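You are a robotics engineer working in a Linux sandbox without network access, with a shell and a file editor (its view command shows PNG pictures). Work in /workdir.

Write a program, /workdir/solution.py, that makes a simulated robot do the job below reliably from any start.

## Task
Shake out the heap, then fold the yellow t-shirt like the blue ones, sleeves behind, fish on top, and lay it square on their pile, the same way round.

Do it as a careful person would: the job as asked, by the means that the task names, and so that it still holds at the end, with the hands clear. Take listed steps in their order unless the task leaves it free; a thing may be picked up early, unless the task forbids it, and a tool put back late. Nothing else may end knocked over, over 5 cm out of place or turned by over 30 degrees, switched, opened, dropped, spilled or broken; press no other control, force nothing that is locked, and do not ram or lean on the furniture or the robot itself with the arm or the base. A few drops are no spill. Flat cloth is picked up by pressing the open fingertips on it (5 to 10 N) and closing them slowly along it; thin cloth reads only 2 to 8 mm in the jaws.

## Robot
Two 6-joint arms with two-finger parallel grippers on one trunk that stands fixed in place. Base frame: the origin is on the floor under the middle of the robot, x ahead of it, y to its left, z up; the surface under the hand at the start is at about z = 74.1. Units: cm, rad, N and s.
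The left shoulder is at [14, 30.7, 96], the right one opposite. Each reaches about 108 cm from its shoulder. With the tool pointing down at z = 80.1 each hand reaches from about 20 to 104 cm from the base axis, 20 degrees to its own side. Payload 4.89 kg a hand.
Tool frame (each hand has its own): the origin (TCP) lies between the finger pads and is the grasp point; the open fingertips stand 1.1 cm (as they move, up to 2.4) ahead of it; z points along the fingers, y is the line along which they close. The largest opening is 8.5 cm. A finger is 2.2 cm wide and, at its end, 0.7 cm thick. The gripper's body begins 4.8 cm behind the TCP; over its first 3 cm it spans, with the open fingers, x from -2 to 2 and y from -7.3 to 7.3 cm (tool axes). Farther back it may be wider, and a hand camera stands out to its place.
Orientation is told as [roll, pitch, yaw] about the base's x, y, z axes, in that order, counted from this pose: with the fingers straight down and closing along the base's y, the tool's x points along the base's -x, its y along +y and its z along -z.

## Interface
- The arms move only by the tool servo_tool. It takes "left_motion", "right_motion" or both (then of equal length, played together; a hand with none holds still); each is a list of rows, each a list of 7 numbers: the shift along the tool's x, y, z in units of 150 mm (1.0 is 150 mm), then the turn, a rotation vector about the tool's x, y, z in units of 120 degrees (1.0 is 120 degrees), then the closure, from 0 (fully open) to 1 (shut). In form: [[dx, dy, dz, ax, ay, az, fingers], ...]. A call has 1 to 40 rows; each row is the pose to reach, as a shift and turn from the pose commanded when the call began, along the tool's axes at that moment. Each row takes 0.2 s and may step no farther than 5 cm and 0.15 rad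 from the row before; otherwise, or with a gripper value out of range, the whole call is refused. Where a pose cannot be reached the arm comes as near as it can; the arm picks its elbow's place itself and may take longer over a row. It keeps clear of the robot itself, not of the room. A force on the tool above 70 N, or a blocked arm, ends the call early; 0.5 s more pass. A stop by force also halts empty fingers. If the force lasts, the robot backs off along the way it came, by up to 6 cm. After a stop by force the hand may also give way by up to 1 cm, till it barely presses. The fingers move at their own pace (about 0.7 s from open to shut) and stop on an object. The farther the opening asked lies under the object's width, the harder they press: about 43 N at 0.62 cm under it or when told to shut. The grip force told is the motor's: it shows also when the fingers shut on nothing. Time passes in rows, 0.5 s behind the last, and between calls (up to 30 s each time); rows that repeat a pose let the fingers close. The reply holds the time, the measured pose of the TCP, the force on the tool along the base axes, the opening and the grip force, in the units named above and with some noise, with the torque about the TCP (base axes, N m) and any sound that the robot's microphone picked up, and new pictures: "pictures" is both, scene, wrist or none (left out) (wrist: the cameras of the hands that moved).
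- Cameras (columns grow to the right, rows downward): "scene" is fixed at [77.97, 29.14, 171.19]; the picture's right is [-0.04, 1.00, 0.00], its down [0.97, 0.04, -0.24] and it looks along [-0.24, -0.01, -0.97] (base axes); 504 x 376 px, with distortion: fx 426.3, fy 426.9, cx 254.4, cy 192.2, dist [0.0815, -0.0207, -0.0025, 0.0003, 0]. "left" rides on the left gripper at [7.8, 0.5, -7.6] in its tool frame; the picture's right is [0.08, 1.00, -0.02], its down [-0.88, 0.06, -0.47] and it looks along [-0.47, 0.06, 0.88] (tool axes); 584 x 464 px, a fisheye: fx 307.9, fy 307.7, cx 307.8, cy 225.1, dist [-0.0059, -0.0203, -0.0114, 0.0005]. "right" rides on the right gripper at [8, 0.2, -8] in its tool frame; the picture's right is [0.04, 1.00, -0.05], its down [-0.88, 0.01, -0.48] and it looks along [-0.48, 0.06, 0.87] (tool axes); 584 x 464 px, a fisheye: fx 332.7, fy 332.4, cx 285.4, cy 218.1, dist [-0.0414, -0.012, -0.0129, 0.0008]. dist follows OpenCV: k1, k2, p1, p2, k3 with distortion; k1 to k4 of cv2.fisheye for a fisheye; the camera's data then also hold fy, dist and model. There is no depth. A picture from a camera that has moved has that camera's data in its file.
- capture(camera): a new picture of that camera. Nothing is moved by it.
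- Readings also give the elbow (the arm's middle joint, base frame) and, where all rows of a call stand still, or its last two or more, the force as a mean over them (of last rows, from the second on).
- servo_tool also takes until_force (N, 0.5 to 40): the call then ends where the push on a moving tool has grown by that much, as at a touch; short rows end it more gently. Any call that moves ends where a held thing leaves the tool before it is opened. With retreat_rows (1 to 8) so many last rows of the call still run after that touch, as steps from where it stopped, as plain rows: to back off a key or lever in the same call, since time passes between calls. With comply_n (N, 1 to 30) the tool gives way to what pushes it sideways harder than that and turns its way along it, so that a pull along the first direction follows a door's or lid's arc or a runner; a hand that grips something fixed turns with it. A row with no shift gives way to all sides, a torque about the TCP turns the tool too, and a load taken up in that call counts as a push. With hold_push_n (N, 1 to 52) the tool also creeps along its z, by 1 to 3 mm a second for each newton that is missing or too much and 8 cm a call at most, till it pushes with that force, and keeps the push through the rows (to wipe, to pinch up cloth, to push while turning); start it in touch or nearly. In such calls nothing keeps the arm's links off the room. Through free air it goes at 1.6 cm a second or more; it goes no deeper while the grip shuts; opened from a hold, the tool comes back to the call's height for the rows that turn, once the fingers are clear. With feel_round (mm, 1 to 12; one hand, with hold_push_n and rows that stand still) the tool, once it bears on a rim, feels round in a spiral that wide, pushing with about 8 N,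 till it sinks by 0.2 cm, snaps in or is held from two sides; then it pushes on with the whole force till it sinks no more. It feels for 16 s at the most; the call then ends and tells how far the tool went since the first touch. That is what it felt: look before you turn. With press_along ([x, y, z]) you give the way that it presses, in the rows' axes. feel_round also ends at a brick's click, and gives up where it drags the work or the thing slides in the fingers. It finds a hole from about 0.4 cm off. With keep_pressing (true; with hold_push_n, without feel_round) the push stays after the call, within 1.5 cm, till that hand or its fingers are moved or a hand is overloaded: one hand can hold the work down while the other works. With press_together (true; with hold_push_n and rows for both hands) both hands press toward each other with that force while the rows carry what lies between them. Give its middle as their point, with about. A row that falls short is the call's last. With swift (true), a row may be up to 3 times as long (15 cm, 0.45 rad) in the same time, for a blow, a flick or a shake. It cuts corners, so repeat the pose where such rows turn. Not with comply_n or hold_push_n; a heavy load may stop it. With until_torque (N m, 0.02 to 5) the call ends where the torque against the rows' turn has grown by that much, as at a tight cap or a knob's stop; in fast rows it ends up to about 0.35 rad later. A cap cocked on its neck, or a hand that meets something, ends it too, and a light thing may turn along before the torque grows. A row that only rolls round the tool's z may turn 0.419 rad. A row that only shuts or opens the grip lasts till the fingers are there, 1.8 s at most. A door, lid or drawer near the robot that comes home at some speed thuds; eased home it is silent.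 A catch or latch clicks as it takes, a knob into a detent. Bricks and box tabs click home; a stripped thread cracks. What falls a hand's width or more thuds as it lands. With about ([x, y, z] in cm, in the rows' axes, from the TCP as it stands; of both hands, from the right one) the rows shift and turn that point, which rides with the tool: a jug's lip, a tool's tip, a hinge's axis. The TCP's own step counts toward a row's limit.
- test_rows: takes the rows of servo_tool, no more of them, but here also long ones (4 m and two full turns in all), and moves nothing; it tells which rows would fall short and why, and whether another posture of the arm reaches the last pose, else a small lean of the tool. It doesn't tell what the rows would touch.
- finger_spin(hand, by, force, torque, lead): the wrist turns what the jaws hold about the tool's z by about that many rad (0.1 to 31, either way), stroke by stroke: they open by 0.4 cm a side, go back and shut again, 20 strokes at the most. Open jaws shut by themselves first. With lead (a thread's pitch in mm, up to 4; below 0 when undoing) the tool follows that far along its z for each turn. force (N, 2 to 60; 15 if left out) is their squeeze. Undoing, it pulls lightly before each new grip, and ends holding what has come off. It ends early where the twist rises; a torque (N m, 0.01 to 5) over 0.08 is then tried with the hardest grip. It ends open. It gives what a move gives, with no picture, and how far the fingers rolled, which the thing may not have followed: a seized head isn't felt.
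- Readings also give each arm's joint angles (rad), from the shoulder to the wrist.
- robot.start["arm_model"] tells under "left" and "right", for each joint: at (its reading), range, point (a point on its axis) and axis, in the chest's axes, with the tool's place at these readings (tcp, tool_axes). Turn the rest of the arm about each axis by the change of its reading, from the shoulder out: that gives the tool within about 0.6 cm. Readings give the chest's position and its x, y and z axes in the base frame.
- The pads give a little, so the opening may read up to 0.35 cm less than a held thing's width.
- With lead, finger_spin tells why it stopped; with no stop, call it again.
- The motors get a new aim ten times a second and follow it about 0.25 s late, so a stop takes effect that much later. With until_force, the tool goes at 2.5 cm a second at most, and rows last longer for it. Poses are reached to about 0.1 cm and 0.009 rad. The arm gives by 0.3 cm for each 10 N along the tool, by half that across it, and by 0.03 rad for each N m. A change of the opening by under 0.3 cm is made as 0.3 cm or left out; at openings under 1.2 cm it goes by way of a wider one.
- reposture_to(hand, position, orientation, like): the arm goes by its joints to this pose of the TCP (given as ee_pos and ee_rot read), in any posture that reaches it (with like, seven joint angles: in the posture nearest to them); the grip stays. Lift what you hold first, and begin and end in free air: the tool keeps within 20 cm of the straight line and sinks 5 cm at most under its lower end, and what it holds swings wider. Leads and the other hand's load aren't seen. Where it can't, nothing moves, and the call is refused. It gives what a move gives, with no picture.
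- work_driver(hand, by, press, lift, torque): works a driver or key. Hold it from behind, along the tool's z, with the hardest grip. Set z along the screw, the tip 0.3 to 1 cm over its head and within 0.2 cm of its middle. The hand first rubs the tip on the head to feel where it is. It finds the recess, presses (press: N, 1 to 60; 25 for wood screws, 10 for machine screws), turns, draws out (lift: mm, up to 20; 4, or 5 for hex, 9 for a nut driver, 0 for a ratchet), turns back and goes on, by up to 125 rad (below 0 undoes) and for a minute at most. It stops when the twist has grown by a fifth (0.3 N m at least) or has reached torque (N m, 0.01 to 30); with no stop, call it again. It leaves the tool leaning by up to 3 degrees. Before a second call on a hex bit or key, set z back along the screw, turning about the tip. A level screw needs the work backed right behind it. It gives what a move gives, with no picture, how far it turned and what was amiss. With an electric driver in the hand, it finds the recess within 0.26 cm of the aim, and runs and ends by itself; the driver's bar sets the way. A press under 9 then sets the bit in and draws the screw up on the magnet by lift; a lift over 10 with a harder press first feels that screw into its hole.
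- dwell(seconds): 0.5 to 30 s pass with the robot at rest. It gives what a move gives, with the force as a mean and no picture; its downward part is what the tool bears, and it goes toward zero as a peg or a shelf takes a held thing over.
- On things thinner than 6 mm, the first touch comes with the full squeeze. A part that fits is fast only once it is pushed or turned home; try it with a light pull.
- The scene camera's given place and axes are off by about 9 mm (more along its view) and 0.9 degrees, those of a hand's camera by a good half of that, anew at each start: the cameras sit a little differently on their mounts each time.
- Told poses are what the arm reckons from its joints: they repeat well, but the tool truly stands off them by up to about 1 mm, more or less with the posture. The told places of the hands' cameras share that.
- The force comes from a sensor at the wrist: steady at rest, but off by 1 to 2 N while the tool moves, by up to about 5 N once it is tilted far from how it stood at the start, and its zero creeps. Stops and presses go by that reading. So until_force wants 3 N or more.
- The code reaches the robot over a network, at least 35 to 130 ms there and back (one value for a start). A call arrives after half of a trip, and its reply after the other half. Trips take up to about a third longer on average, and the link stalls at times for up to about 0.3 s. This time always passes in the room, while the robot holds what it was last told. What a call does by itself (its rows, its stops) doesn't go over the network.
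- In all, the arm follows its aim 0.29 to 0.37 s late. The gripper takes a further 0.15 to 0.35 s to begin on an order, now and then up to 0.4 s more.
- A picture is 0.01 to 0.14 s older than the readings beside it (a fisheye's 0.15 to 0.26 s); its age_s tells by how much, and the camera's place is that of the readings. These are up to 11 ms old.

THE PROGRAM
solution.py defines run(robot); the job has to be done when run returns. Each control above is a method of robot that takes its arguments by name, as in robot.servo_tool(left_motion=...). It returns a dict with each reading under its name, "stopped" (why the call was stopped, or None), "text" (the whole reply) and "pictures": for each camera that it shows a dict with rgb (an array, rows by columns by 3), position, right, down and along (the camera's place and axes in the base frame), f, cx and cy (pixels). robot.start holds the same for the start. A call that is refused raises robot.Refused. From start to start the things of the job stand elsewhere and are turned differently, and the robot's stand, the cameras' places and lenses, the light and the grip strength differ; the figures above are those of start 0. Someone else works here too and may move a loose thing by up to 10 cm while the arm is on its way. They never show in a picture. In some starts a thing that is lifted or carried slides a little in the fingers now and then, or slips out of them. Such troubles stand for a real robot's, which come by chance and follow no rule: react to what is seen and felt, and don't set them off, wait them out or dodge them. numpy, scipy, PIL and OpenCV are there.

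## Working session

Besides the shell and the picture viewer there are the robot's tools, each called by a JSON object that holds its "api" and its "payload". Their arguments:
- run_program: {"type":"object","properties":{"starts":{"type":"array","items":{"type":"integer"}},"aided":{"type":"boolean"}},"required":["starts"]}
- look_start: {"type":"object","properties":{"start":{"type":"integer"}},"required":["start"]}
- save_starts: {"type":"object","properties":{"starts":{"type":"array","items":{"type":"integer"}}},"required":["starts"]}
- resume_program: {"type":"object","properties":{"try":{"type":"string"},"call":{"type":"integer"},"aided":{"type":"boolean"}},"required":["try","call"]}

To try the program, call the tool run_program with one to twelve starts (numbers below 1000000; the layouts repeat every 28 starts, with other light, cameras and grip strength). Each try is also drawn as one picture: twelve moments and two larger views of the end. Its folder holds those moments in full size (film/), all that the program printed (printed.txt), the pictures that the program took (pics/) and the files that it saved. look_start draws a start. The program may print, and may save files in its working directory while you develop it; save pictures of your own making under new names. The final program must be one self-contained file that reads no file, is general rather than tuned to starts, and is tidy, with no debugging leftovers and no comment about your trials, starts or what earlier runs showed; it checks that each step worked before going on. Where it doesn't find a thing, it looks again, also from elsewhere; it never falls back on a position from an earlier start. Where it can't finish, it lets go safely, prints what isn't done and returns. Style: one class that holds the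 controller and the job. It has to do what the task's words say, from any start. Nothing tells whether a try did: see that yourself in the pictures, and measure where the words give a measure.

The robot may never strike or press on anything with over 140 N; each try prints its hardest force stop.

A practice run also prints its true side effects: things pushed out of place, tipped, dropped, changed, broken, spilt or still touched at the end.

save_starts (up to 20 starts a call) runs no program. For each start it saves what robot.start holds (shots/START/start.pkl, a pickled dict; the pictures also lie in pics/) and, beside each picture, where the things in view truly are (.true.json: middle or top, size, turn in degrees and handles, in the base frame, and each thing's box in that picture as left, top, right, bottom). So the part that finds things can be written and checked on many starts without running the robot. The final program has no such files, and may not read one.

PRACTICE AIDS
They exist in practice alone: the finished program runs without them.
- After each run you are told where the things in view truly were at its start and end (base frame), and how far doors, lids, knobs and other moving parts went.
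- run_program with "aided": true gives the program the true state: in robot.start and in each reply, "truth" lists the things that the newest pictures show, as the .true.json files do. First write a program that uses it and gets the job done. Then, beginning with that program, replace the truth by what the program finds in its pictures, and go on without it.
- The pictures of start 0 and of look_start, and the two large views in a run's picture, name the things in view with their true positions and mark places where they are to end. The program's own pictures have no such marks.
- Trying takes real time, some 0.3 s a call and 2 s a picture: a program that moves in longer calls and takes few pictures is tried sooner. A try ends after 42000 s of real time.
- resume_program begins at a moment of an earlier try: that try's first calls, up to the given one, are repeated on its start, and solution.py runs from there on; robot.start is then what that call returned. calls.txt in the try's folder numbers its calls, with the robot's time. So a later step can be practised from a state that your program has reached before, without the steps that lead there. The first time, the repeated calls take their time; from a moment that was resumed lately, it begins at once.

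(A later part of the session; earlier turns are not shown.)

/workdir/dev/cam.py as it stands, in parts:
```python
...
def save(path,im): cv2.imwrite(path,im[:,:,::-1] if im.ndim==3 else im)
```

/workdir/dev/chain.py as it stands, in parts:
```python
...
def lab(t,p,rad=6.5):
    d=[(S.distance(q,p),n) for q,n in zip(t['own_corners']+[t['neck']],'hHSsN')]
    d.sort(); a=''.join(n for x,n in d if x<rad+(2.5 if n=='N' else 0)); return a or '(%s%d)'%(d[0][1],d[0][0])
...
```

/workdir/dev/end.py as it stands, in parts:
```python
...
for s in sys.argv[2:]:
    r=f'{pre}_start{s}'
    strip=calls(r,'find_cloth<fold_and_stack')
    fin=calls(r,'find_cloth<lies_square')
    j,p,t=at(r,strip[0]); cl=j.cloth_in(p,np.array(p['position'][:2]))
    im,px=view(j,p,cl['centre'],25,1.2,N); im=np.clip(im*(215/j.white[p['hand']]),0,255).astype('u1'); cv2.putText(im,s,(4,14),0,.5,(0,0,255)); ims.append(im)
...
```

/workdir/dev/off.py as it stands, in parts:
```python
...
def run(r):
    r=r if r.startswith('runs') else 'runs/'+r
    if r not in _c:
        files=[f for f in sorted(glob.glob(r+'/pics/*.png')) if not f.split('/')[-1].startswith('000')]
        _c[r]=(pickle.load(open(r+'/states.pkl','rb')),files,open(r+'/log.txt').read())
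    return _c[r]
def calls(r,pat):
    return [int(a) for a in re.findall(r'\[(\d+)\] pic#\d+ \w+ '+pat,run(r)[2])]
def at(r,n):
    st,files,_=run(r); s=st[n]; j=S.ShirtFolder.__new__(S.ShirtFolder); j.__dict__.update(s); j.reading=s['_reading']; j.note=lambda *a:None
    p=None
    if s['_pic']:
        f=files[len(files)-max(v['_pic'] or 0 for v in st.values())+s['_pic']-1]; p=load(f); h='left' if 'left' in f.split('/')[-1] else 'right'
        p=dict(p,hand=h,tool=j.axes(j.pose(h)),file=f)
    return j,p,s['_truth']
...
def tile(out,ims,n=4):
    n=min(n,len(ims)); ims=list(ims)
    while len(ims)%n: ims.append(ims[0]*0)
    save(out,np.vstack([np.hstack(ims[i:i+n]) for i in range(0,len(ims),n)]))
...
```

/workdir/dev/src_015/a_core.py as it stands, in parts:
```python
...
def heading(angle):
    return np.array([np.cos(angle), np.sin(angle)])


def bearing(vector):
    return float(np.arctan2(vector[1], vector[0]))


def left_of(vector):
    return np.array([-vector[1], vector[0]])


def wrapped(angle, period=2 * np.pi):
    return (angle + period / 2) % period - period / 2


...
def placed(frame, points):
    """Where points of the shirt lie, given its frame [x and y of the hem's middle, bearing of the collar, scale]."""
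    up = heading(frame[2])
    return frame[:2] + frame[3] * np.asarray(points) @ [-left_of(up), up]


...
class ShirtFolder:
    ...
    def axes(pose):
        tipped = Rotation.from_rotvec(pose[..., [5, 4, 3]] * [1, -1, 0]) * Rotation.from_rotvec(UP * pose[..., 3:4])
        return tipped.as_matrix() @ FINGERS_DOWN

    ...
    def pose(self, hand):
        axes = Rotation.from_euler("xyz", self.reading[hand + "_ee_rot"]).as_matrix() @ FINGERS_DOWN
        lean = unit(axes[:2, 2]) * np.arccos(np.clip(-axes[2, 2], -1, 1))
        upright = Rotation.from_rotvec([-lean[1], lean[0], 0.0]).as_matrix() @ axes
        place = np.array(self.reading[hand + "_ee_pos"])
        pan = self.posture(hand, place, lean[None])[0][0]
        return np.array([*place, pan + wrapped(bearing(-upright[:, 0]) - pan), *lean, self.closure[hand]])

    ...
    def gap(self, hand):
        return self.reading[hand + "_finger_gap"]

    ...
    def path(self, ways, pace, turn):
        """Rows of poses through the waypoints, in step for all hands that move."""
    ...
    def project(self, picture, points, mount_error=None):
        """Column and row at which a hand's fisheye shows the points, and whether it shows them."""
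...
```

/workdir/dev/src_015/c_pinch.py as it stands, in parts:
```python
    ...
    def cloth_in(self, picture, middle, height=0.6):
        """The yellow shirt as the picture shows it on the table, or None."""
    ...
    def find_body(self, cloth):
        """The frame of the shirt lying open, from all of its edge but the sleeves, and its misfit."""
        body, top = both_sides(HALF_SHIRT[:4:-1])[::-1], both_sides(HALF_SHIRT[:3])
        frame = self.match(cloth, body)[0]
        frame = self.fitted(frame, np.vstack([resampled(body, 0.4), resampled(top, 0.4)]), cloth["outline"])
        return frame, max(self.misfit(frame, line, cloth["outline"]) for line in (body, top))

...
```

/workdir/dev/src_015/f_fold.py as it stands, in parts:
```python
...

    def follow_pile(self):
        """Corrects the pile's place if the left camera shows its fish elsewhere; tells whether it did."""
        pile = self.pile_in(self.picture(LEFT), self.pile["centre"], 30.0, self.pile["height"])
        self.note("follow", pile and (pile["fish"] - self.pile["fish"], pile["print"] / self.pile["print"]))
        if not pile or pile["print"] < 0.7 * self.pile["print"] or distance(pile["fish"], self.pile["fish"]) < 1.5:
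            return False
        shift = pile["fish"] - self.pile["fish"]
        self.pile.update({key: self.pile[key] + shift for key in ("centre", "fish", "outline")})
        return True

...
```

View /workdir/v/a.png

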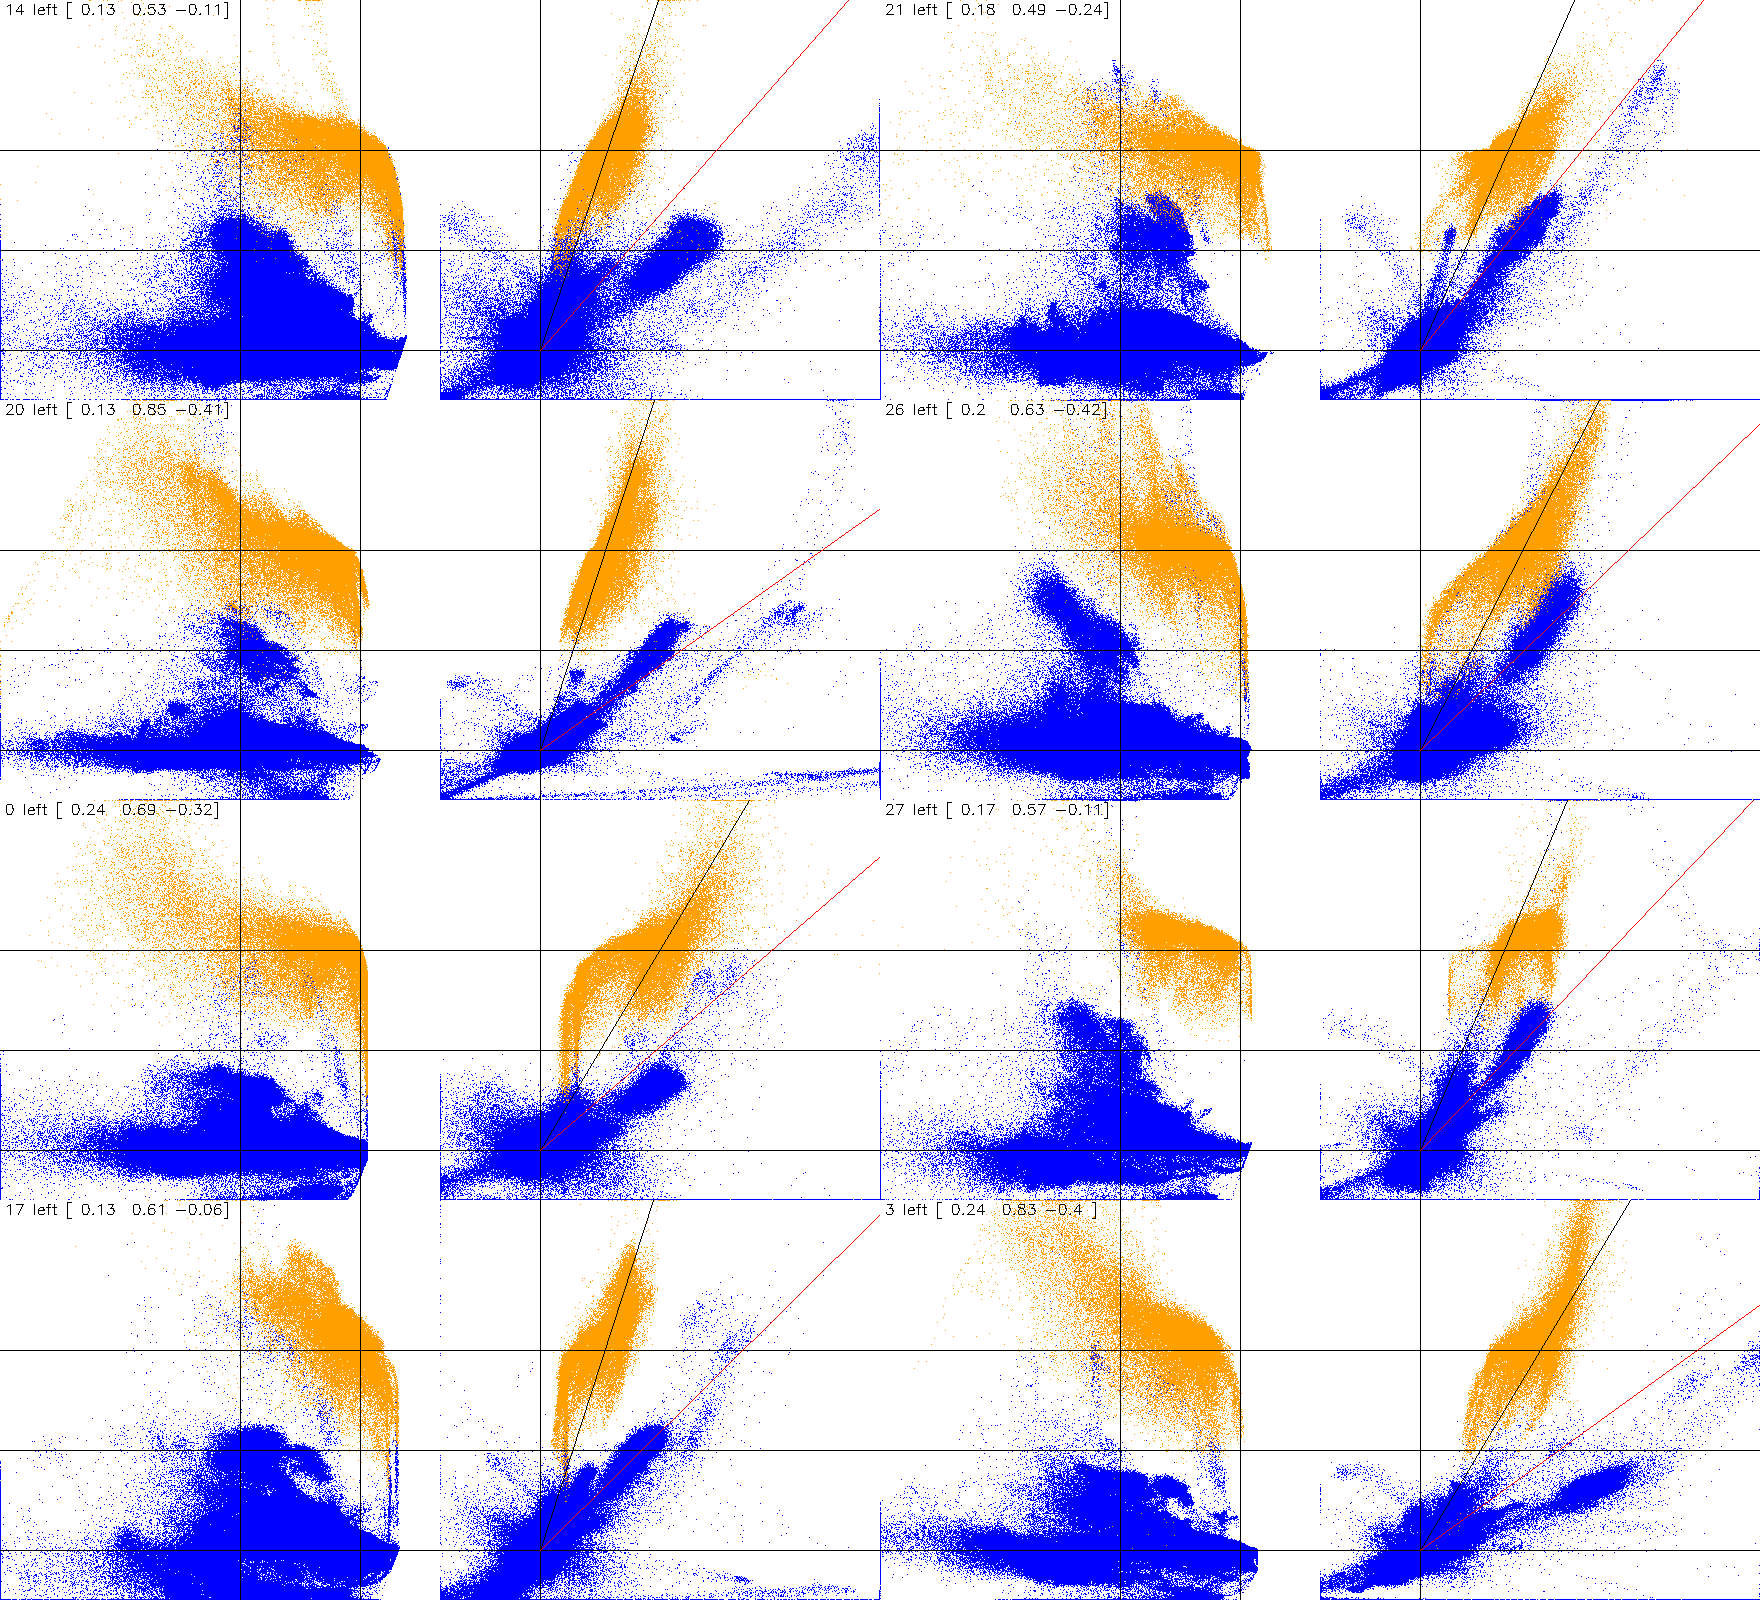

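```bash
cd /workdir && cat > dev/hang.py <<'E'
from off import *
for r in sorted(glob.glob(sys.argv[1]),key=lambda r:int(r.split('start')[1])):
    a,b,c=[calls(r,k) for k in('find_cloth<fold_and_stack','follow_pile','find_cloth<lies_square')]
    if not b: continue
    print(r,re.findall('VARIANT.*',run(r)[2]))
    f=lambda t,T:' '.join(f'{n}{np.round(T(np.array(q)),1).tolist()}'.replace(' ','') for q,n in zip(t['own_corners']+[t['neck']],'hHSsN'))
    if a:
        j,p,t=at(r,a[0]); cl=j.cloth_in(p,np.array(p['position'][:2]),1.0); u=np.linalg.svd(cl['spots']-cl['centre'],full_matrices=False)[2][0]; u*=np.sign(u@(t['neck'][:2]-cl['centre'])); top=cl['centre']+u*np.percentile((cl['spots']-cl['centre'])@u,99.9)
        print('  strip',f(t,lambda q:[(q[:2]-top)@S.left_of(u),(q[:2]-top)@u,q[2]-j.table]),'top',round(t['top_z']-j.table,1))
    j,p,t=at(r,b[0]); tips=np.array([j.pose(h)[:3]+2.37*j.axes(j.pose(h))[:,2] for h in S.HANDS]); m=tips.mean(0); e=j.pile['along']
    if t: print('  hang ',f(t,lambda q:[-(q-m)[:2]@S.left_of(e),(q-m)[2],(q-m)[:2]@e]),'gaps',j.gap('left'),j.gap('right'))
    if c:
        j,p,t=at(r,c[0]); B=j._blue; o=np.array(B['centre'][:2]); e=S.heading(np.radians(B['yaw']+90)); T=lambda q:[-(q[:2]-o)@S.left_of(e),(q[:2]-o)@e,q[2]-j.table]
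        print('  end  ',f(t,T),'\n     top',round(t['top_z']-j.table,1),'centre',np.round(T(np.array(t['centre'])),1),'size',t['size'],'blue',B['size'],'yaw',round(S.wrapped(t['yaw']-B['yaw'],90)),'pile est',np.round(T(np.array([*j.pile['centre'],0]))[:2],1),round(np.degrees(S.wrapped(S.bearing(j.pile['along'])-S.bearing(e))),1))
E
python3 dev/hang.py 'runs/015*'; python3 - <<'E'
import sys; sys.path.insert(0,'/workdir/dev')
from off import *
j,p,t=at('015_start3',139); print(t); print(j._blue)
for s in (0,3,5,13,26):
    st,_,log=run(f'015_start{s}')
    for n in re.findall(r'\[(\d+)\] shake<lay_away',log):
        R=st[int(n)-1]['_reading']; print(s,n,R['left_ft_force'],R['right_ft_force'],end=' | ')
    print()
E
```

```text
runs/015_start0 ['VARIANT 6.3 0.0']
  strip h[0.6,-41.1,1.7] H[2.6,-40.2,1.8] S[-4.4,-8.9,1.4] s[3.0,-10.0,2.6] N[-0.4,-0.3,0.2] top 3.1
  hang  h[2.2,-37.9,4.8] H[4.3,-37.3,4.5] S[-2.8,-5.0,0.5] s[-6.1,-7.3,5.5] N[0.5,0.2,-1.5] gaps 0.32 0.35
{'name': 'yellow t-shirt', 'centre': [63.0, 9.9, 78.9], 'corners': [[51.3, 3.9, 78.7], [71.2, -0.8, 78.8], [73.7, 16.8, 78.7], [56.1, 20.8, 79.1]], 'top_z': 81.7, 'own_corners': [[73.6, 7.9, 78.8], [69.1, 4.7, 78.8], [67.2, 12.7, 78.8], [63.9, 6.6, 78.6]], 'lies_open': 0.27, 'neck': [73.7, 7.5, 80.6]}
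{'name': 'folded blue t-shirt', 'centre': [63.0, 10.6, 76.3], 'size': [18.9, 22.9, 2.1], 'yaw': -108.0, 'tilt': 0, 'foot_top_z': [75.3, 77.4]}
0 75 [1.6, 1.2, 2.6] [-4.5, -0.3, -0.3] | 0 92 [1.8, 0.9, 1.5] [-5.1, -0.4, -0.3] | 0 107 [0.9, 1.1, 2.0] [-3.6, -0.4, -0.7] | 0 122 [1.1, 0.7, 1.5] [-4.9, -1.9, -0.8] | 
3 67 [1.7, 0.1, 3.2] [-2.6, -0.1, -0.2] | 3 82 [2.5, 0.1, 0.5] [-2.1, -0.7, 0.5] | 
5 75 [-1.2, 0.3, -1.4] [-1.2, -1.9, -2.6] | 5 114 [-0.9, -0.1, -1.0] [-1.4, -1.8, -2.5] | 5 161 [-0.9, 0.1, -0.9] [-0.8, -1.9, -3.0] | 5 176 [-1.7, -0.5, -1.4] [-1.1, -2.0, -2.7] | 5 191 [-1.0, -0.1, -0.9] [-2.5, -4.1, -4.2] | 
13 75 [-0.8, 1.0, -1.8] [0.5, 1.8, -0.8] | 13 90 [-0.2, 0.6, -1.8] [0.0, 1.3, -0.4] | 13 107 [-1.1, 0.3, -1.7] [1.1, 1.2, -0.9] | 13 154 [-0.3, 1.3, -1.7] [0.3, 0.9, -0.3] | 
26 75 [1.2, 0.7, -0.1] [-1.2, 0.6, 2.6] | 26 126 [1.6, 0.5, 0.3] [-1.7, 0.5, 3.1] | 26 141 [1.2, 0.4, 0.2] [-1.9, 0.2, 3.1] | 26 158 [1.1, 0.7, -0.1] [-1.7, 0.4, 3.3] | 26 173 [1.2, 0.5, 0.0] [-1.3, -1.5, 3.8] | Traceback (most recent call last):
  File "/workdir/dev/hang.py", line 14, in <module>
    print('  end  ',f(t,T),'\n     top',round(t['top_z']-j.table,1),'centre',np.round(T(np.array(t['centre'])),1),'size',t['size'],'blue',B['size'],'yaw',round(S.wrapped(t['yaw']-B['yaw'],90)),'pile est',np.round(T(np.array([*j.pile['centre'],0]))[:2],1),round(np.degrees(S.wrapped(S.bearing(j.pile['along'])-S.bearing(e))),1))
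                                                                                                                         ~^^^^^^^^
KeyError: 'size'
```

```bash
cd /workdir && python3 - <<'E'
s=open('dev/hang.py').read()
s=s.replace("""'size',t['size'],'blue',B['size'],'yaw',round(S.wrapped(t['yaw']-B['yaw'],90)),""","""'corners',str([np.round(T(np.array(q))[:2],1).tolist() for q in t['corners']]).replace(' ',''),""")
open('dev/hang.py','w').write(s)
E
python3 dev/hang.py 'runs/015*'; cat > /tmp/a.py <<'E'
import sys; sys.path.insert(0,'/workdir/dev')
from off import *
ims=[]
for s in (0,3,10,13,14,17,20,21,27):
    r=f'015_start{s}'; j,p,t=at(r,calls(r,'follow_pile')[0]); im=p['rgb'].copy(); cv2.putText(im,str(s),(4,14),0,.5,(0,255,255)); ims.append(im)
tile('v/a.png',ims,3)
E
python3 /tmp/a.py
```

```text
runs/015_start0 ['VARIANT 6.3 0.0']
  strip h[0.6,-41.1,1.7] H[2.6,-40.2,1.8] S[-4.4,-8.9,1.4] s[3.0,-10.0,2.6] N[-0.4,-0.3,0.2] top 3.1
  hang  h[2.2,-37.9,4.8] H[4.3,-37.3,4.5] S[-2.8,-5.0,0.5] s[-6.1,-7.3,5.5] N[0.5,0.2,-1.5] gaps 0.32 0.35
  end   h[-0.1,7.7,4.7] H[3.6,5.7,5.0] S[-2.9,2.4,6.6] s[-6.0,-1.2,5.2] N[-0.3,10.3,5.4] 
     top 8.2 centre [ 0.5 -1.2  5.6] corners [[-7.8,-10.5],[9.1,-12.0],[8.1,10.1],[-8.3,9.4]] pile est [ 0.  -0.1] 0.0
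runs/015_start3 ['VARIANT 5.4 0.0']
  strip h[-1.0,-41.8,2.3] H[3.8,-39.2,2.2] S[-4.0,-9.1,1.8] s[3.5,-10.4,2.1] N[-0.6,-0.3,0.2] top 3.6
  hang  h[2.4,-37.3,4.9] H[3.5,-34.8,3.6] S[-3.2,-3.4,1.3] s[3.6,-3.8,3.8] N[-0.3,-0.7,-0.9] gaps 0.39 0.7
  end   h[-0.7,10.9,5.6] H[3.7,7.6,5.6] S[-3.3,3.3,5.6] s[3.5,2.1,5.4] N[-0.4,11.1,7.4] 
     top 8.5 centre [0.7 0.2 5.7] corners [[10.0,-9.1],[8.3,11.3],[-9.2,8.3],[-7.6,-9.7]] pile est [ 0.1 -0.1] -0.4
runs/015_start10 ['VARIANT 5.4 0.6', "VARIANT',s.P['half'],s.P['sink']); s.run()"]
  strip h[-1.8,-40.9,2.0] H[2.2,-42.4,1.2] S[-4.0,-9.4,1.6] s[2.4,-10.6,2.5] N[0.1,-0.1,0.2] top 3.0
  hang  h[-2.2,-37.2,5.4] H[2.6,-37.5,4.5] S[-3.5,-4.1,0.8] s[-5.9,-8.5,2.2] N[-0.3,-0.8,-0.5] gaps 0.51 0.47
  end   h[-0.6,6.1,5.0] H[3.6,6.3,4.3] S[-3.5,3.7,6.7] s[-5.8,0.7,6.1] N[0.3,11.7,4.3] 
     top 8.4 centre [-0.1  0.1  5.7] corners [[7.3,-10.3],[9.4,10.1],[-6.8,12.2],[-8.9,-8.8]] pile est [-0.1 -0.2] -0.7
runs/015_start13 ['VARIANT 5.4 0.0']
  strip h[-1.1,-42.1,1.5] H[3.0,-40.5,2.1] S[-5.0,-9.8,1.7] s[3.7,-8.8,2.4] N[0.5,-0.6,0.2] top 3.1
  hang  h[-0.6,-38.3,3.6] H[2.6,-37.2,2.9] S[-5.4,-5.1,1.2] s[3.0,-4.8,3.4] N[1.2,0.4,-1.1] gaps 0.31 0.47
  end   h[-2.3,8.7,5.0] H[3.2,8.0,4.7] S[-5.6,2.3,5.5] s[2.3,1.8,4.7] N[-0.1,10.7,5.1] 
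     top 8.0 centre [-0.1 -0.4  5.5] corners [[9.5,-9.7],[7.2,11.8],[-9.8,9.1],[-8.2,-10.6]] pile est [-0.1 -0.1] 1.3
runs/015_start14 ['VARIANT 6.3 0.6', "VARIANT',s.P['half'],s.P['sink']); s.run()"]
  strip h[-3.2,-40.2,1.8] H[1.5,-41.0,1.5] S[-4.3,-9.0,1.5] s[1.2,-11.5,2.3] N[-1.3,0.4,0.1] top 3.2
  hang  h[-1.2,-37.7,4.1] H[3.2,-37.7,4.2] S[-3.8,-4.5,1.2] s[-3.7,-9.2,5.7] N[-1.6,-0.5,-1.0] gaps 0.56 0.53
runs/015_start17 ['VARIANT 5.4 0.6']
  strip h[-2.5,-42.8,0.8] H[2.6,-41.1,1.8] S[-4.1,-9.6,1.3] s[3.5,-9.7,2.2] N[-0.6,-1.0,0.2] top 3.3
  hang  h[0.9,-38.9,3.4] H[3.1,-37.2,2.9] S[-4.0,-5.3,0.2] s[3.1,-5.1,3.2] N[-0.3,-1.0,-0.5] gaps 0.39 0.47
  end   h[-1.2,8.5,4.4] H[3.3,9.1,4.4] S[-4.1,1.9,7.2] s[-1.9,2.0,5.4] N[-0.8,11.3,4.6] 
     top 8.0 centre [0.3 0.2 5.6] corners [[10.0,-8.6],[6.6,12.3],[-9.6,8.9],[-8.1,-9.3]] pile est [-0.3 -0.2] 0.6
runs/015_start20 ['VARIANT 6.3 0.0']
  strip h[-2.4,-41.4,0.7] H[2.1,-42.5,1.6] S[-2.3,-9.3,1.2] s[4.8,-10.5,1.8] N[0.3,-0.7,0.2] top 3.1
  hang  h[-0.6,-38.5,2.7] H[9.2,-37.9,7.2] S[-0.9,-7.2,1.8] s[2.9,-7.7,2.2] N[-0.6,-1.1,-0.8] gaps 0.4 0.28
  end   h[-2.3,8.8,4.5] H[10.1,6.1,0.6] S[-0.2,0.8,5.5] s[3.2,0.5,5.2] N[-0.6,11.0,4.3] 
     top 7.7 centre [1.  0.1 5.4] corners [[10.8,-9.4],[8.4,11.2],[-8.2,11.7],[-9.1,-9.0]] pile est [-0.1  0.1] 0.6
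runs/015_start21 ['VARIANT 5.4 0.6', "VARIANT',s.P['half'],s.P['sink']); s.run()"]
  strip h[-1.5,-42.7,1.2] H[3.2,-41.0,1.5] S[-4.9,-9.9,1.2] s[0.6,-11.1,2.7] N[-1.9,-1.1,0.2] top 3.3
  hang  h[2.5,-38.1,2.7] H[4.2,-37.3,3.6] S[-3.7,-4.3,-0.2] s[-5.9,-9.6,3.0] N[-2.0,-0.0,-0.5] gaps 0.44 0.48
  end   h[1.0,7.5,4.3] H[5.5,7.7,4.3] S[-3.8,2.4,7.0] s[-5.6,-0.5,5.1] N[-3.1,11.9,3.7] 
     top 7.8 centre [0.5 0.4 5.5] corners [[11.0,-7.9],[6.3,12.9],[-9.1,10.9],[-7.1,-9.5]] pile est [-0.2  0.1] -0.6
runs/015_start27 ['VARIANT 6.3 0.0']
  strip h[-1.0,-42.3,2.0] H[2.4,-40.9,1.8] S[-4.2,-8.8,1.8] s[3.5,-9.6,2.1] N[0.2,-0.4,0.2] top 3.1
  hang  h[-2.3,-37.9,7.6] H[4.1,-36.3,4.7] S[-3.3,-3.5,1.4] s[-8.9,-6.5,3.9] N[-0.0,-1.1,-0.6] gaps 0.39 0.53
  end   h[-0.1,9.9,4.8] H[3.7,7.9,5.2] S[-3.3,3.9,6.7] s[-7.8,0.9,4.4] N[-1.2,11.7,4.2] 
     top 7.7 centre [0.1 0.3 5.6] corners [[9.5,-8.9],[7.8,11.9],[-8.4,10.3],[-7.9,-9.2]] pile est [-0.1 -0.2] 0.3
```

View /workdir/v/a.png

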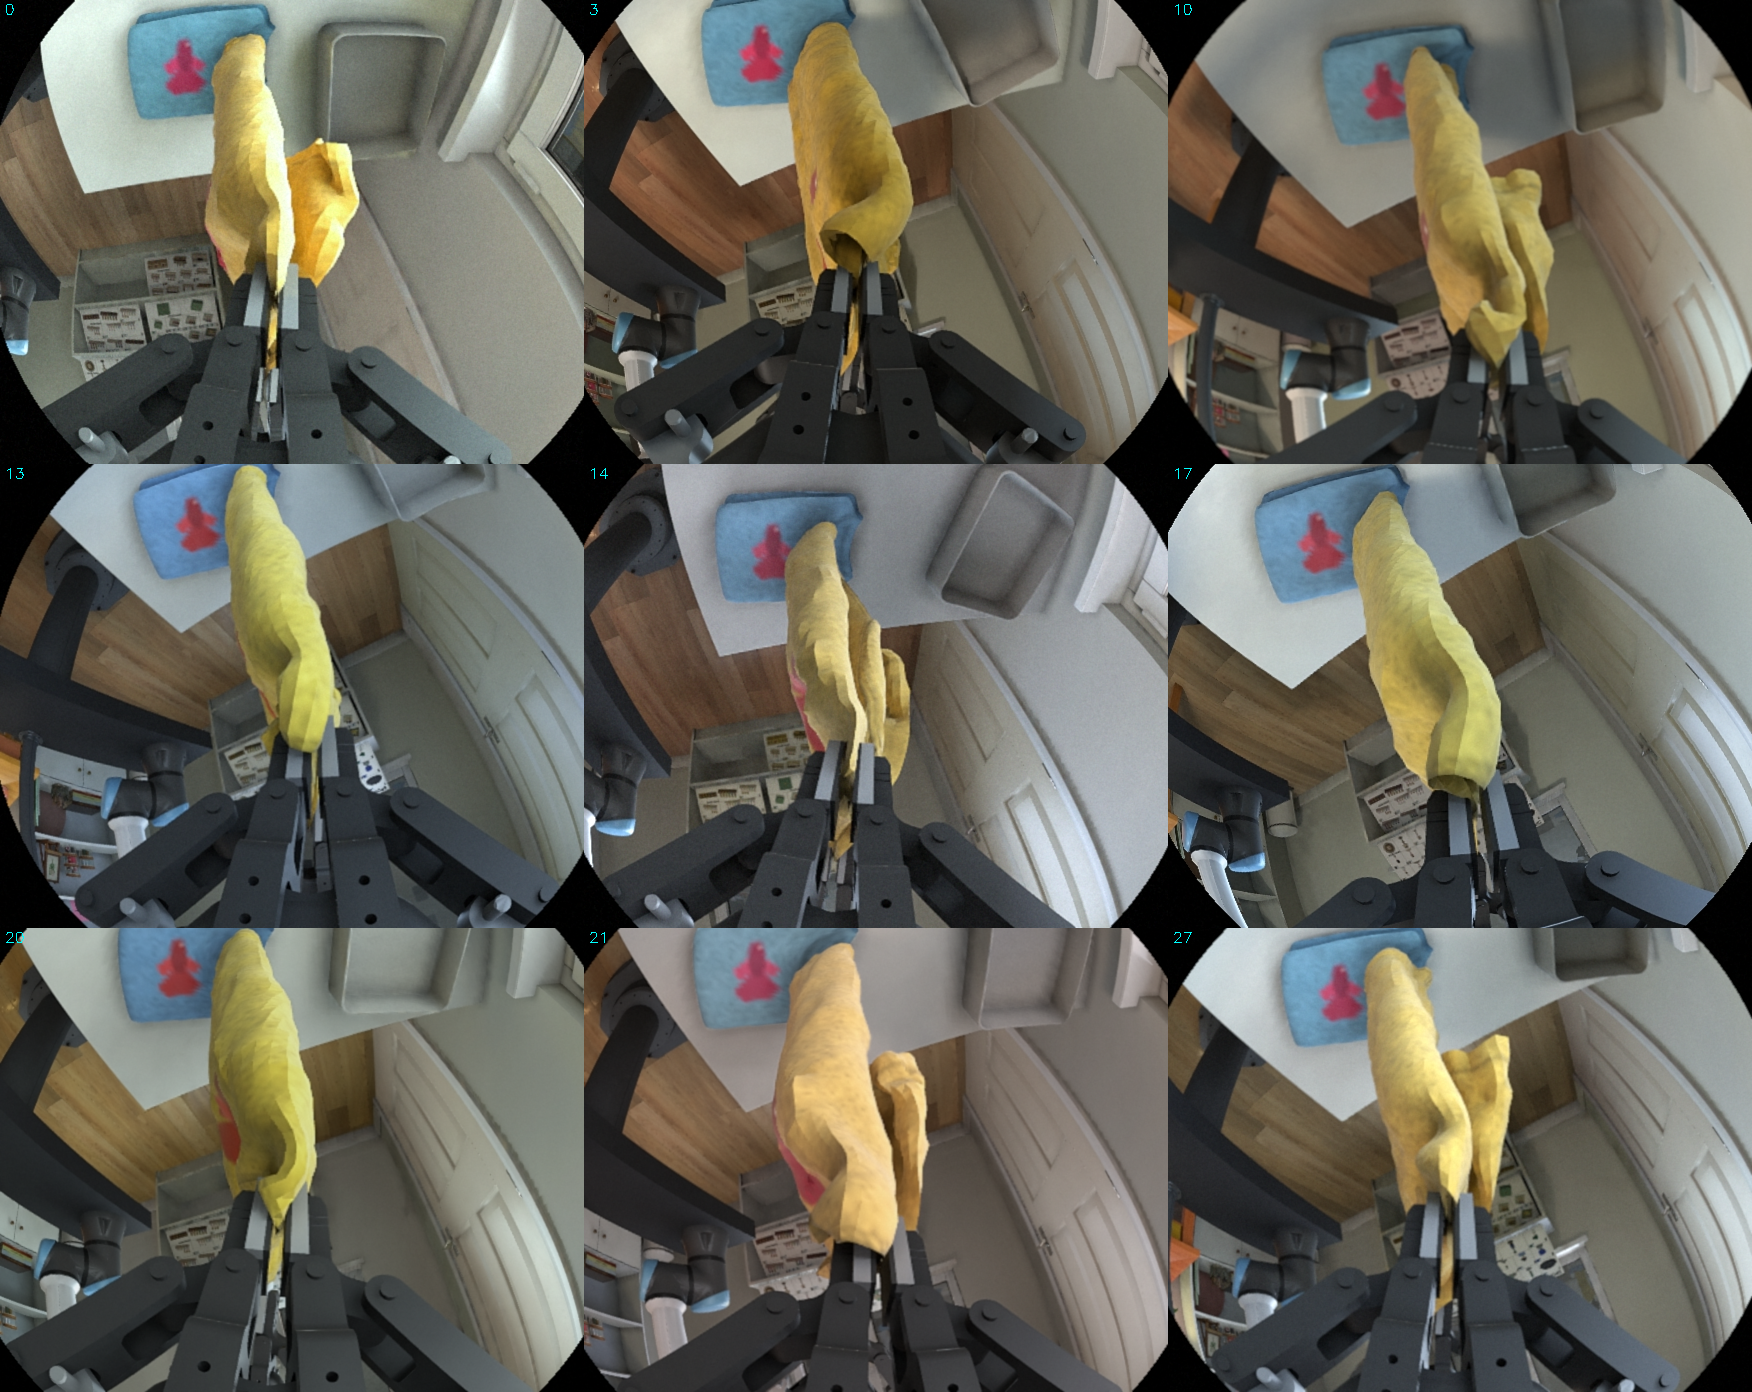

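```bash
cd /workdir && cat > dev/st.py <<'E'
# st.py prefix starts : open shirt and the four side folds, upright
from off import *
pre=sys.argv[1]; rows=[]; k=6.6
for s in sys.argv[2:]:
    r=f'{pre}_start{s}'; cs=calls(r,'find_cloth<fold_sides')[:4]; c0=max(c for c in calls(r,'find_cloth<spread_out') if c<cs[0])
    j,p,t=at(r,c0); fr=j.find_body(j.cloth_in(p,np.array(p['position'][:2])))[0]; row=[]
    for c,(x0,x1) in zip([c0]+cs,[(-26,26),(-26,26),(-13,26),(-13,26),(-13,13)]):
        j,p,t=at(r,c); X,Y=np.meshgrid(np.arange(x0,x1,1/k),np.arange(45,-3,-1/k)); P=S.placed(fr,np.dstack([X,Y]))
        cc,rr,ok=j.project(p,np.dstack([P,np.full_like(X,j.table+1)])); im=cv2.remap(p['rgb'],cc.astype('f4'),rr.astype('f4'),cv2.INTER_CUBIC); im=np.clip(im*(215/j.white['left']),0,255).astype('u1')
        for x in(-9.45,0,9.45): im[::4,int((x-x0)*k)]=(255,0,0)
        cv2.putText(im,f'{s}:{c}',(4,14),0,.5,(0,0,255)); row.append(im)
    rows.append(np.hstack(row))
save('v/a.png',np.vstack(rows))
E
python3 dev/st.py 015 10 14 21 0 13; grep -h "^sleeve" runs/015*/log.txt
```

```text
sleeve [20.07893936 27.        ] [-3.09384882 32.74885052]
sleeve [18.21699907 28.        ] [-3.09384882 32.74885052]
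sleeve [16.8513541 27.       ] [-3.00258909 32.74885052]
sleeve [16.97254112 29.        ] [-2.56990907 33.03232882]
sleeve [18.07738969 27.        ] [-3.30266243 32.74885052]
sleeve [18.00744221 27.        ] [-3.30266243 32.74885052]
sleeve [15.69026015 27.        ] [-3.21431401 32.74885052]
sleeve [16.88889055 31.        ] [-1.49374911 33.87611036]
sleeve [18.56602073 28.        ] [-3.14681693 32.74885052]
sleeve [18.29827003 27.        ] [-3.14681693 32.74885052]
sleeve [18.46358885 27.        ] [-3.04194366 32.74885052]
sleeve [20.55692028 29.        ] [-3.04194366 32.74885052]
sleeve [19.01327855 29.        ] [-2.87752348 32.74885052]
sleeve [17.76909996 28.        ] [-2.87752348 32.74885052]
sleeve [18.98587062 27.        ] [-3.12740062 32.74885052]
sleeve [18.75225887 27.        ] [-3.12740062 32.74885052]
sleeve [19.05728963 28.        ] [-3.05365046 32.74885052]
sleeve [19.51134286 27.        ] [-3.05365046 32.74885052]
```

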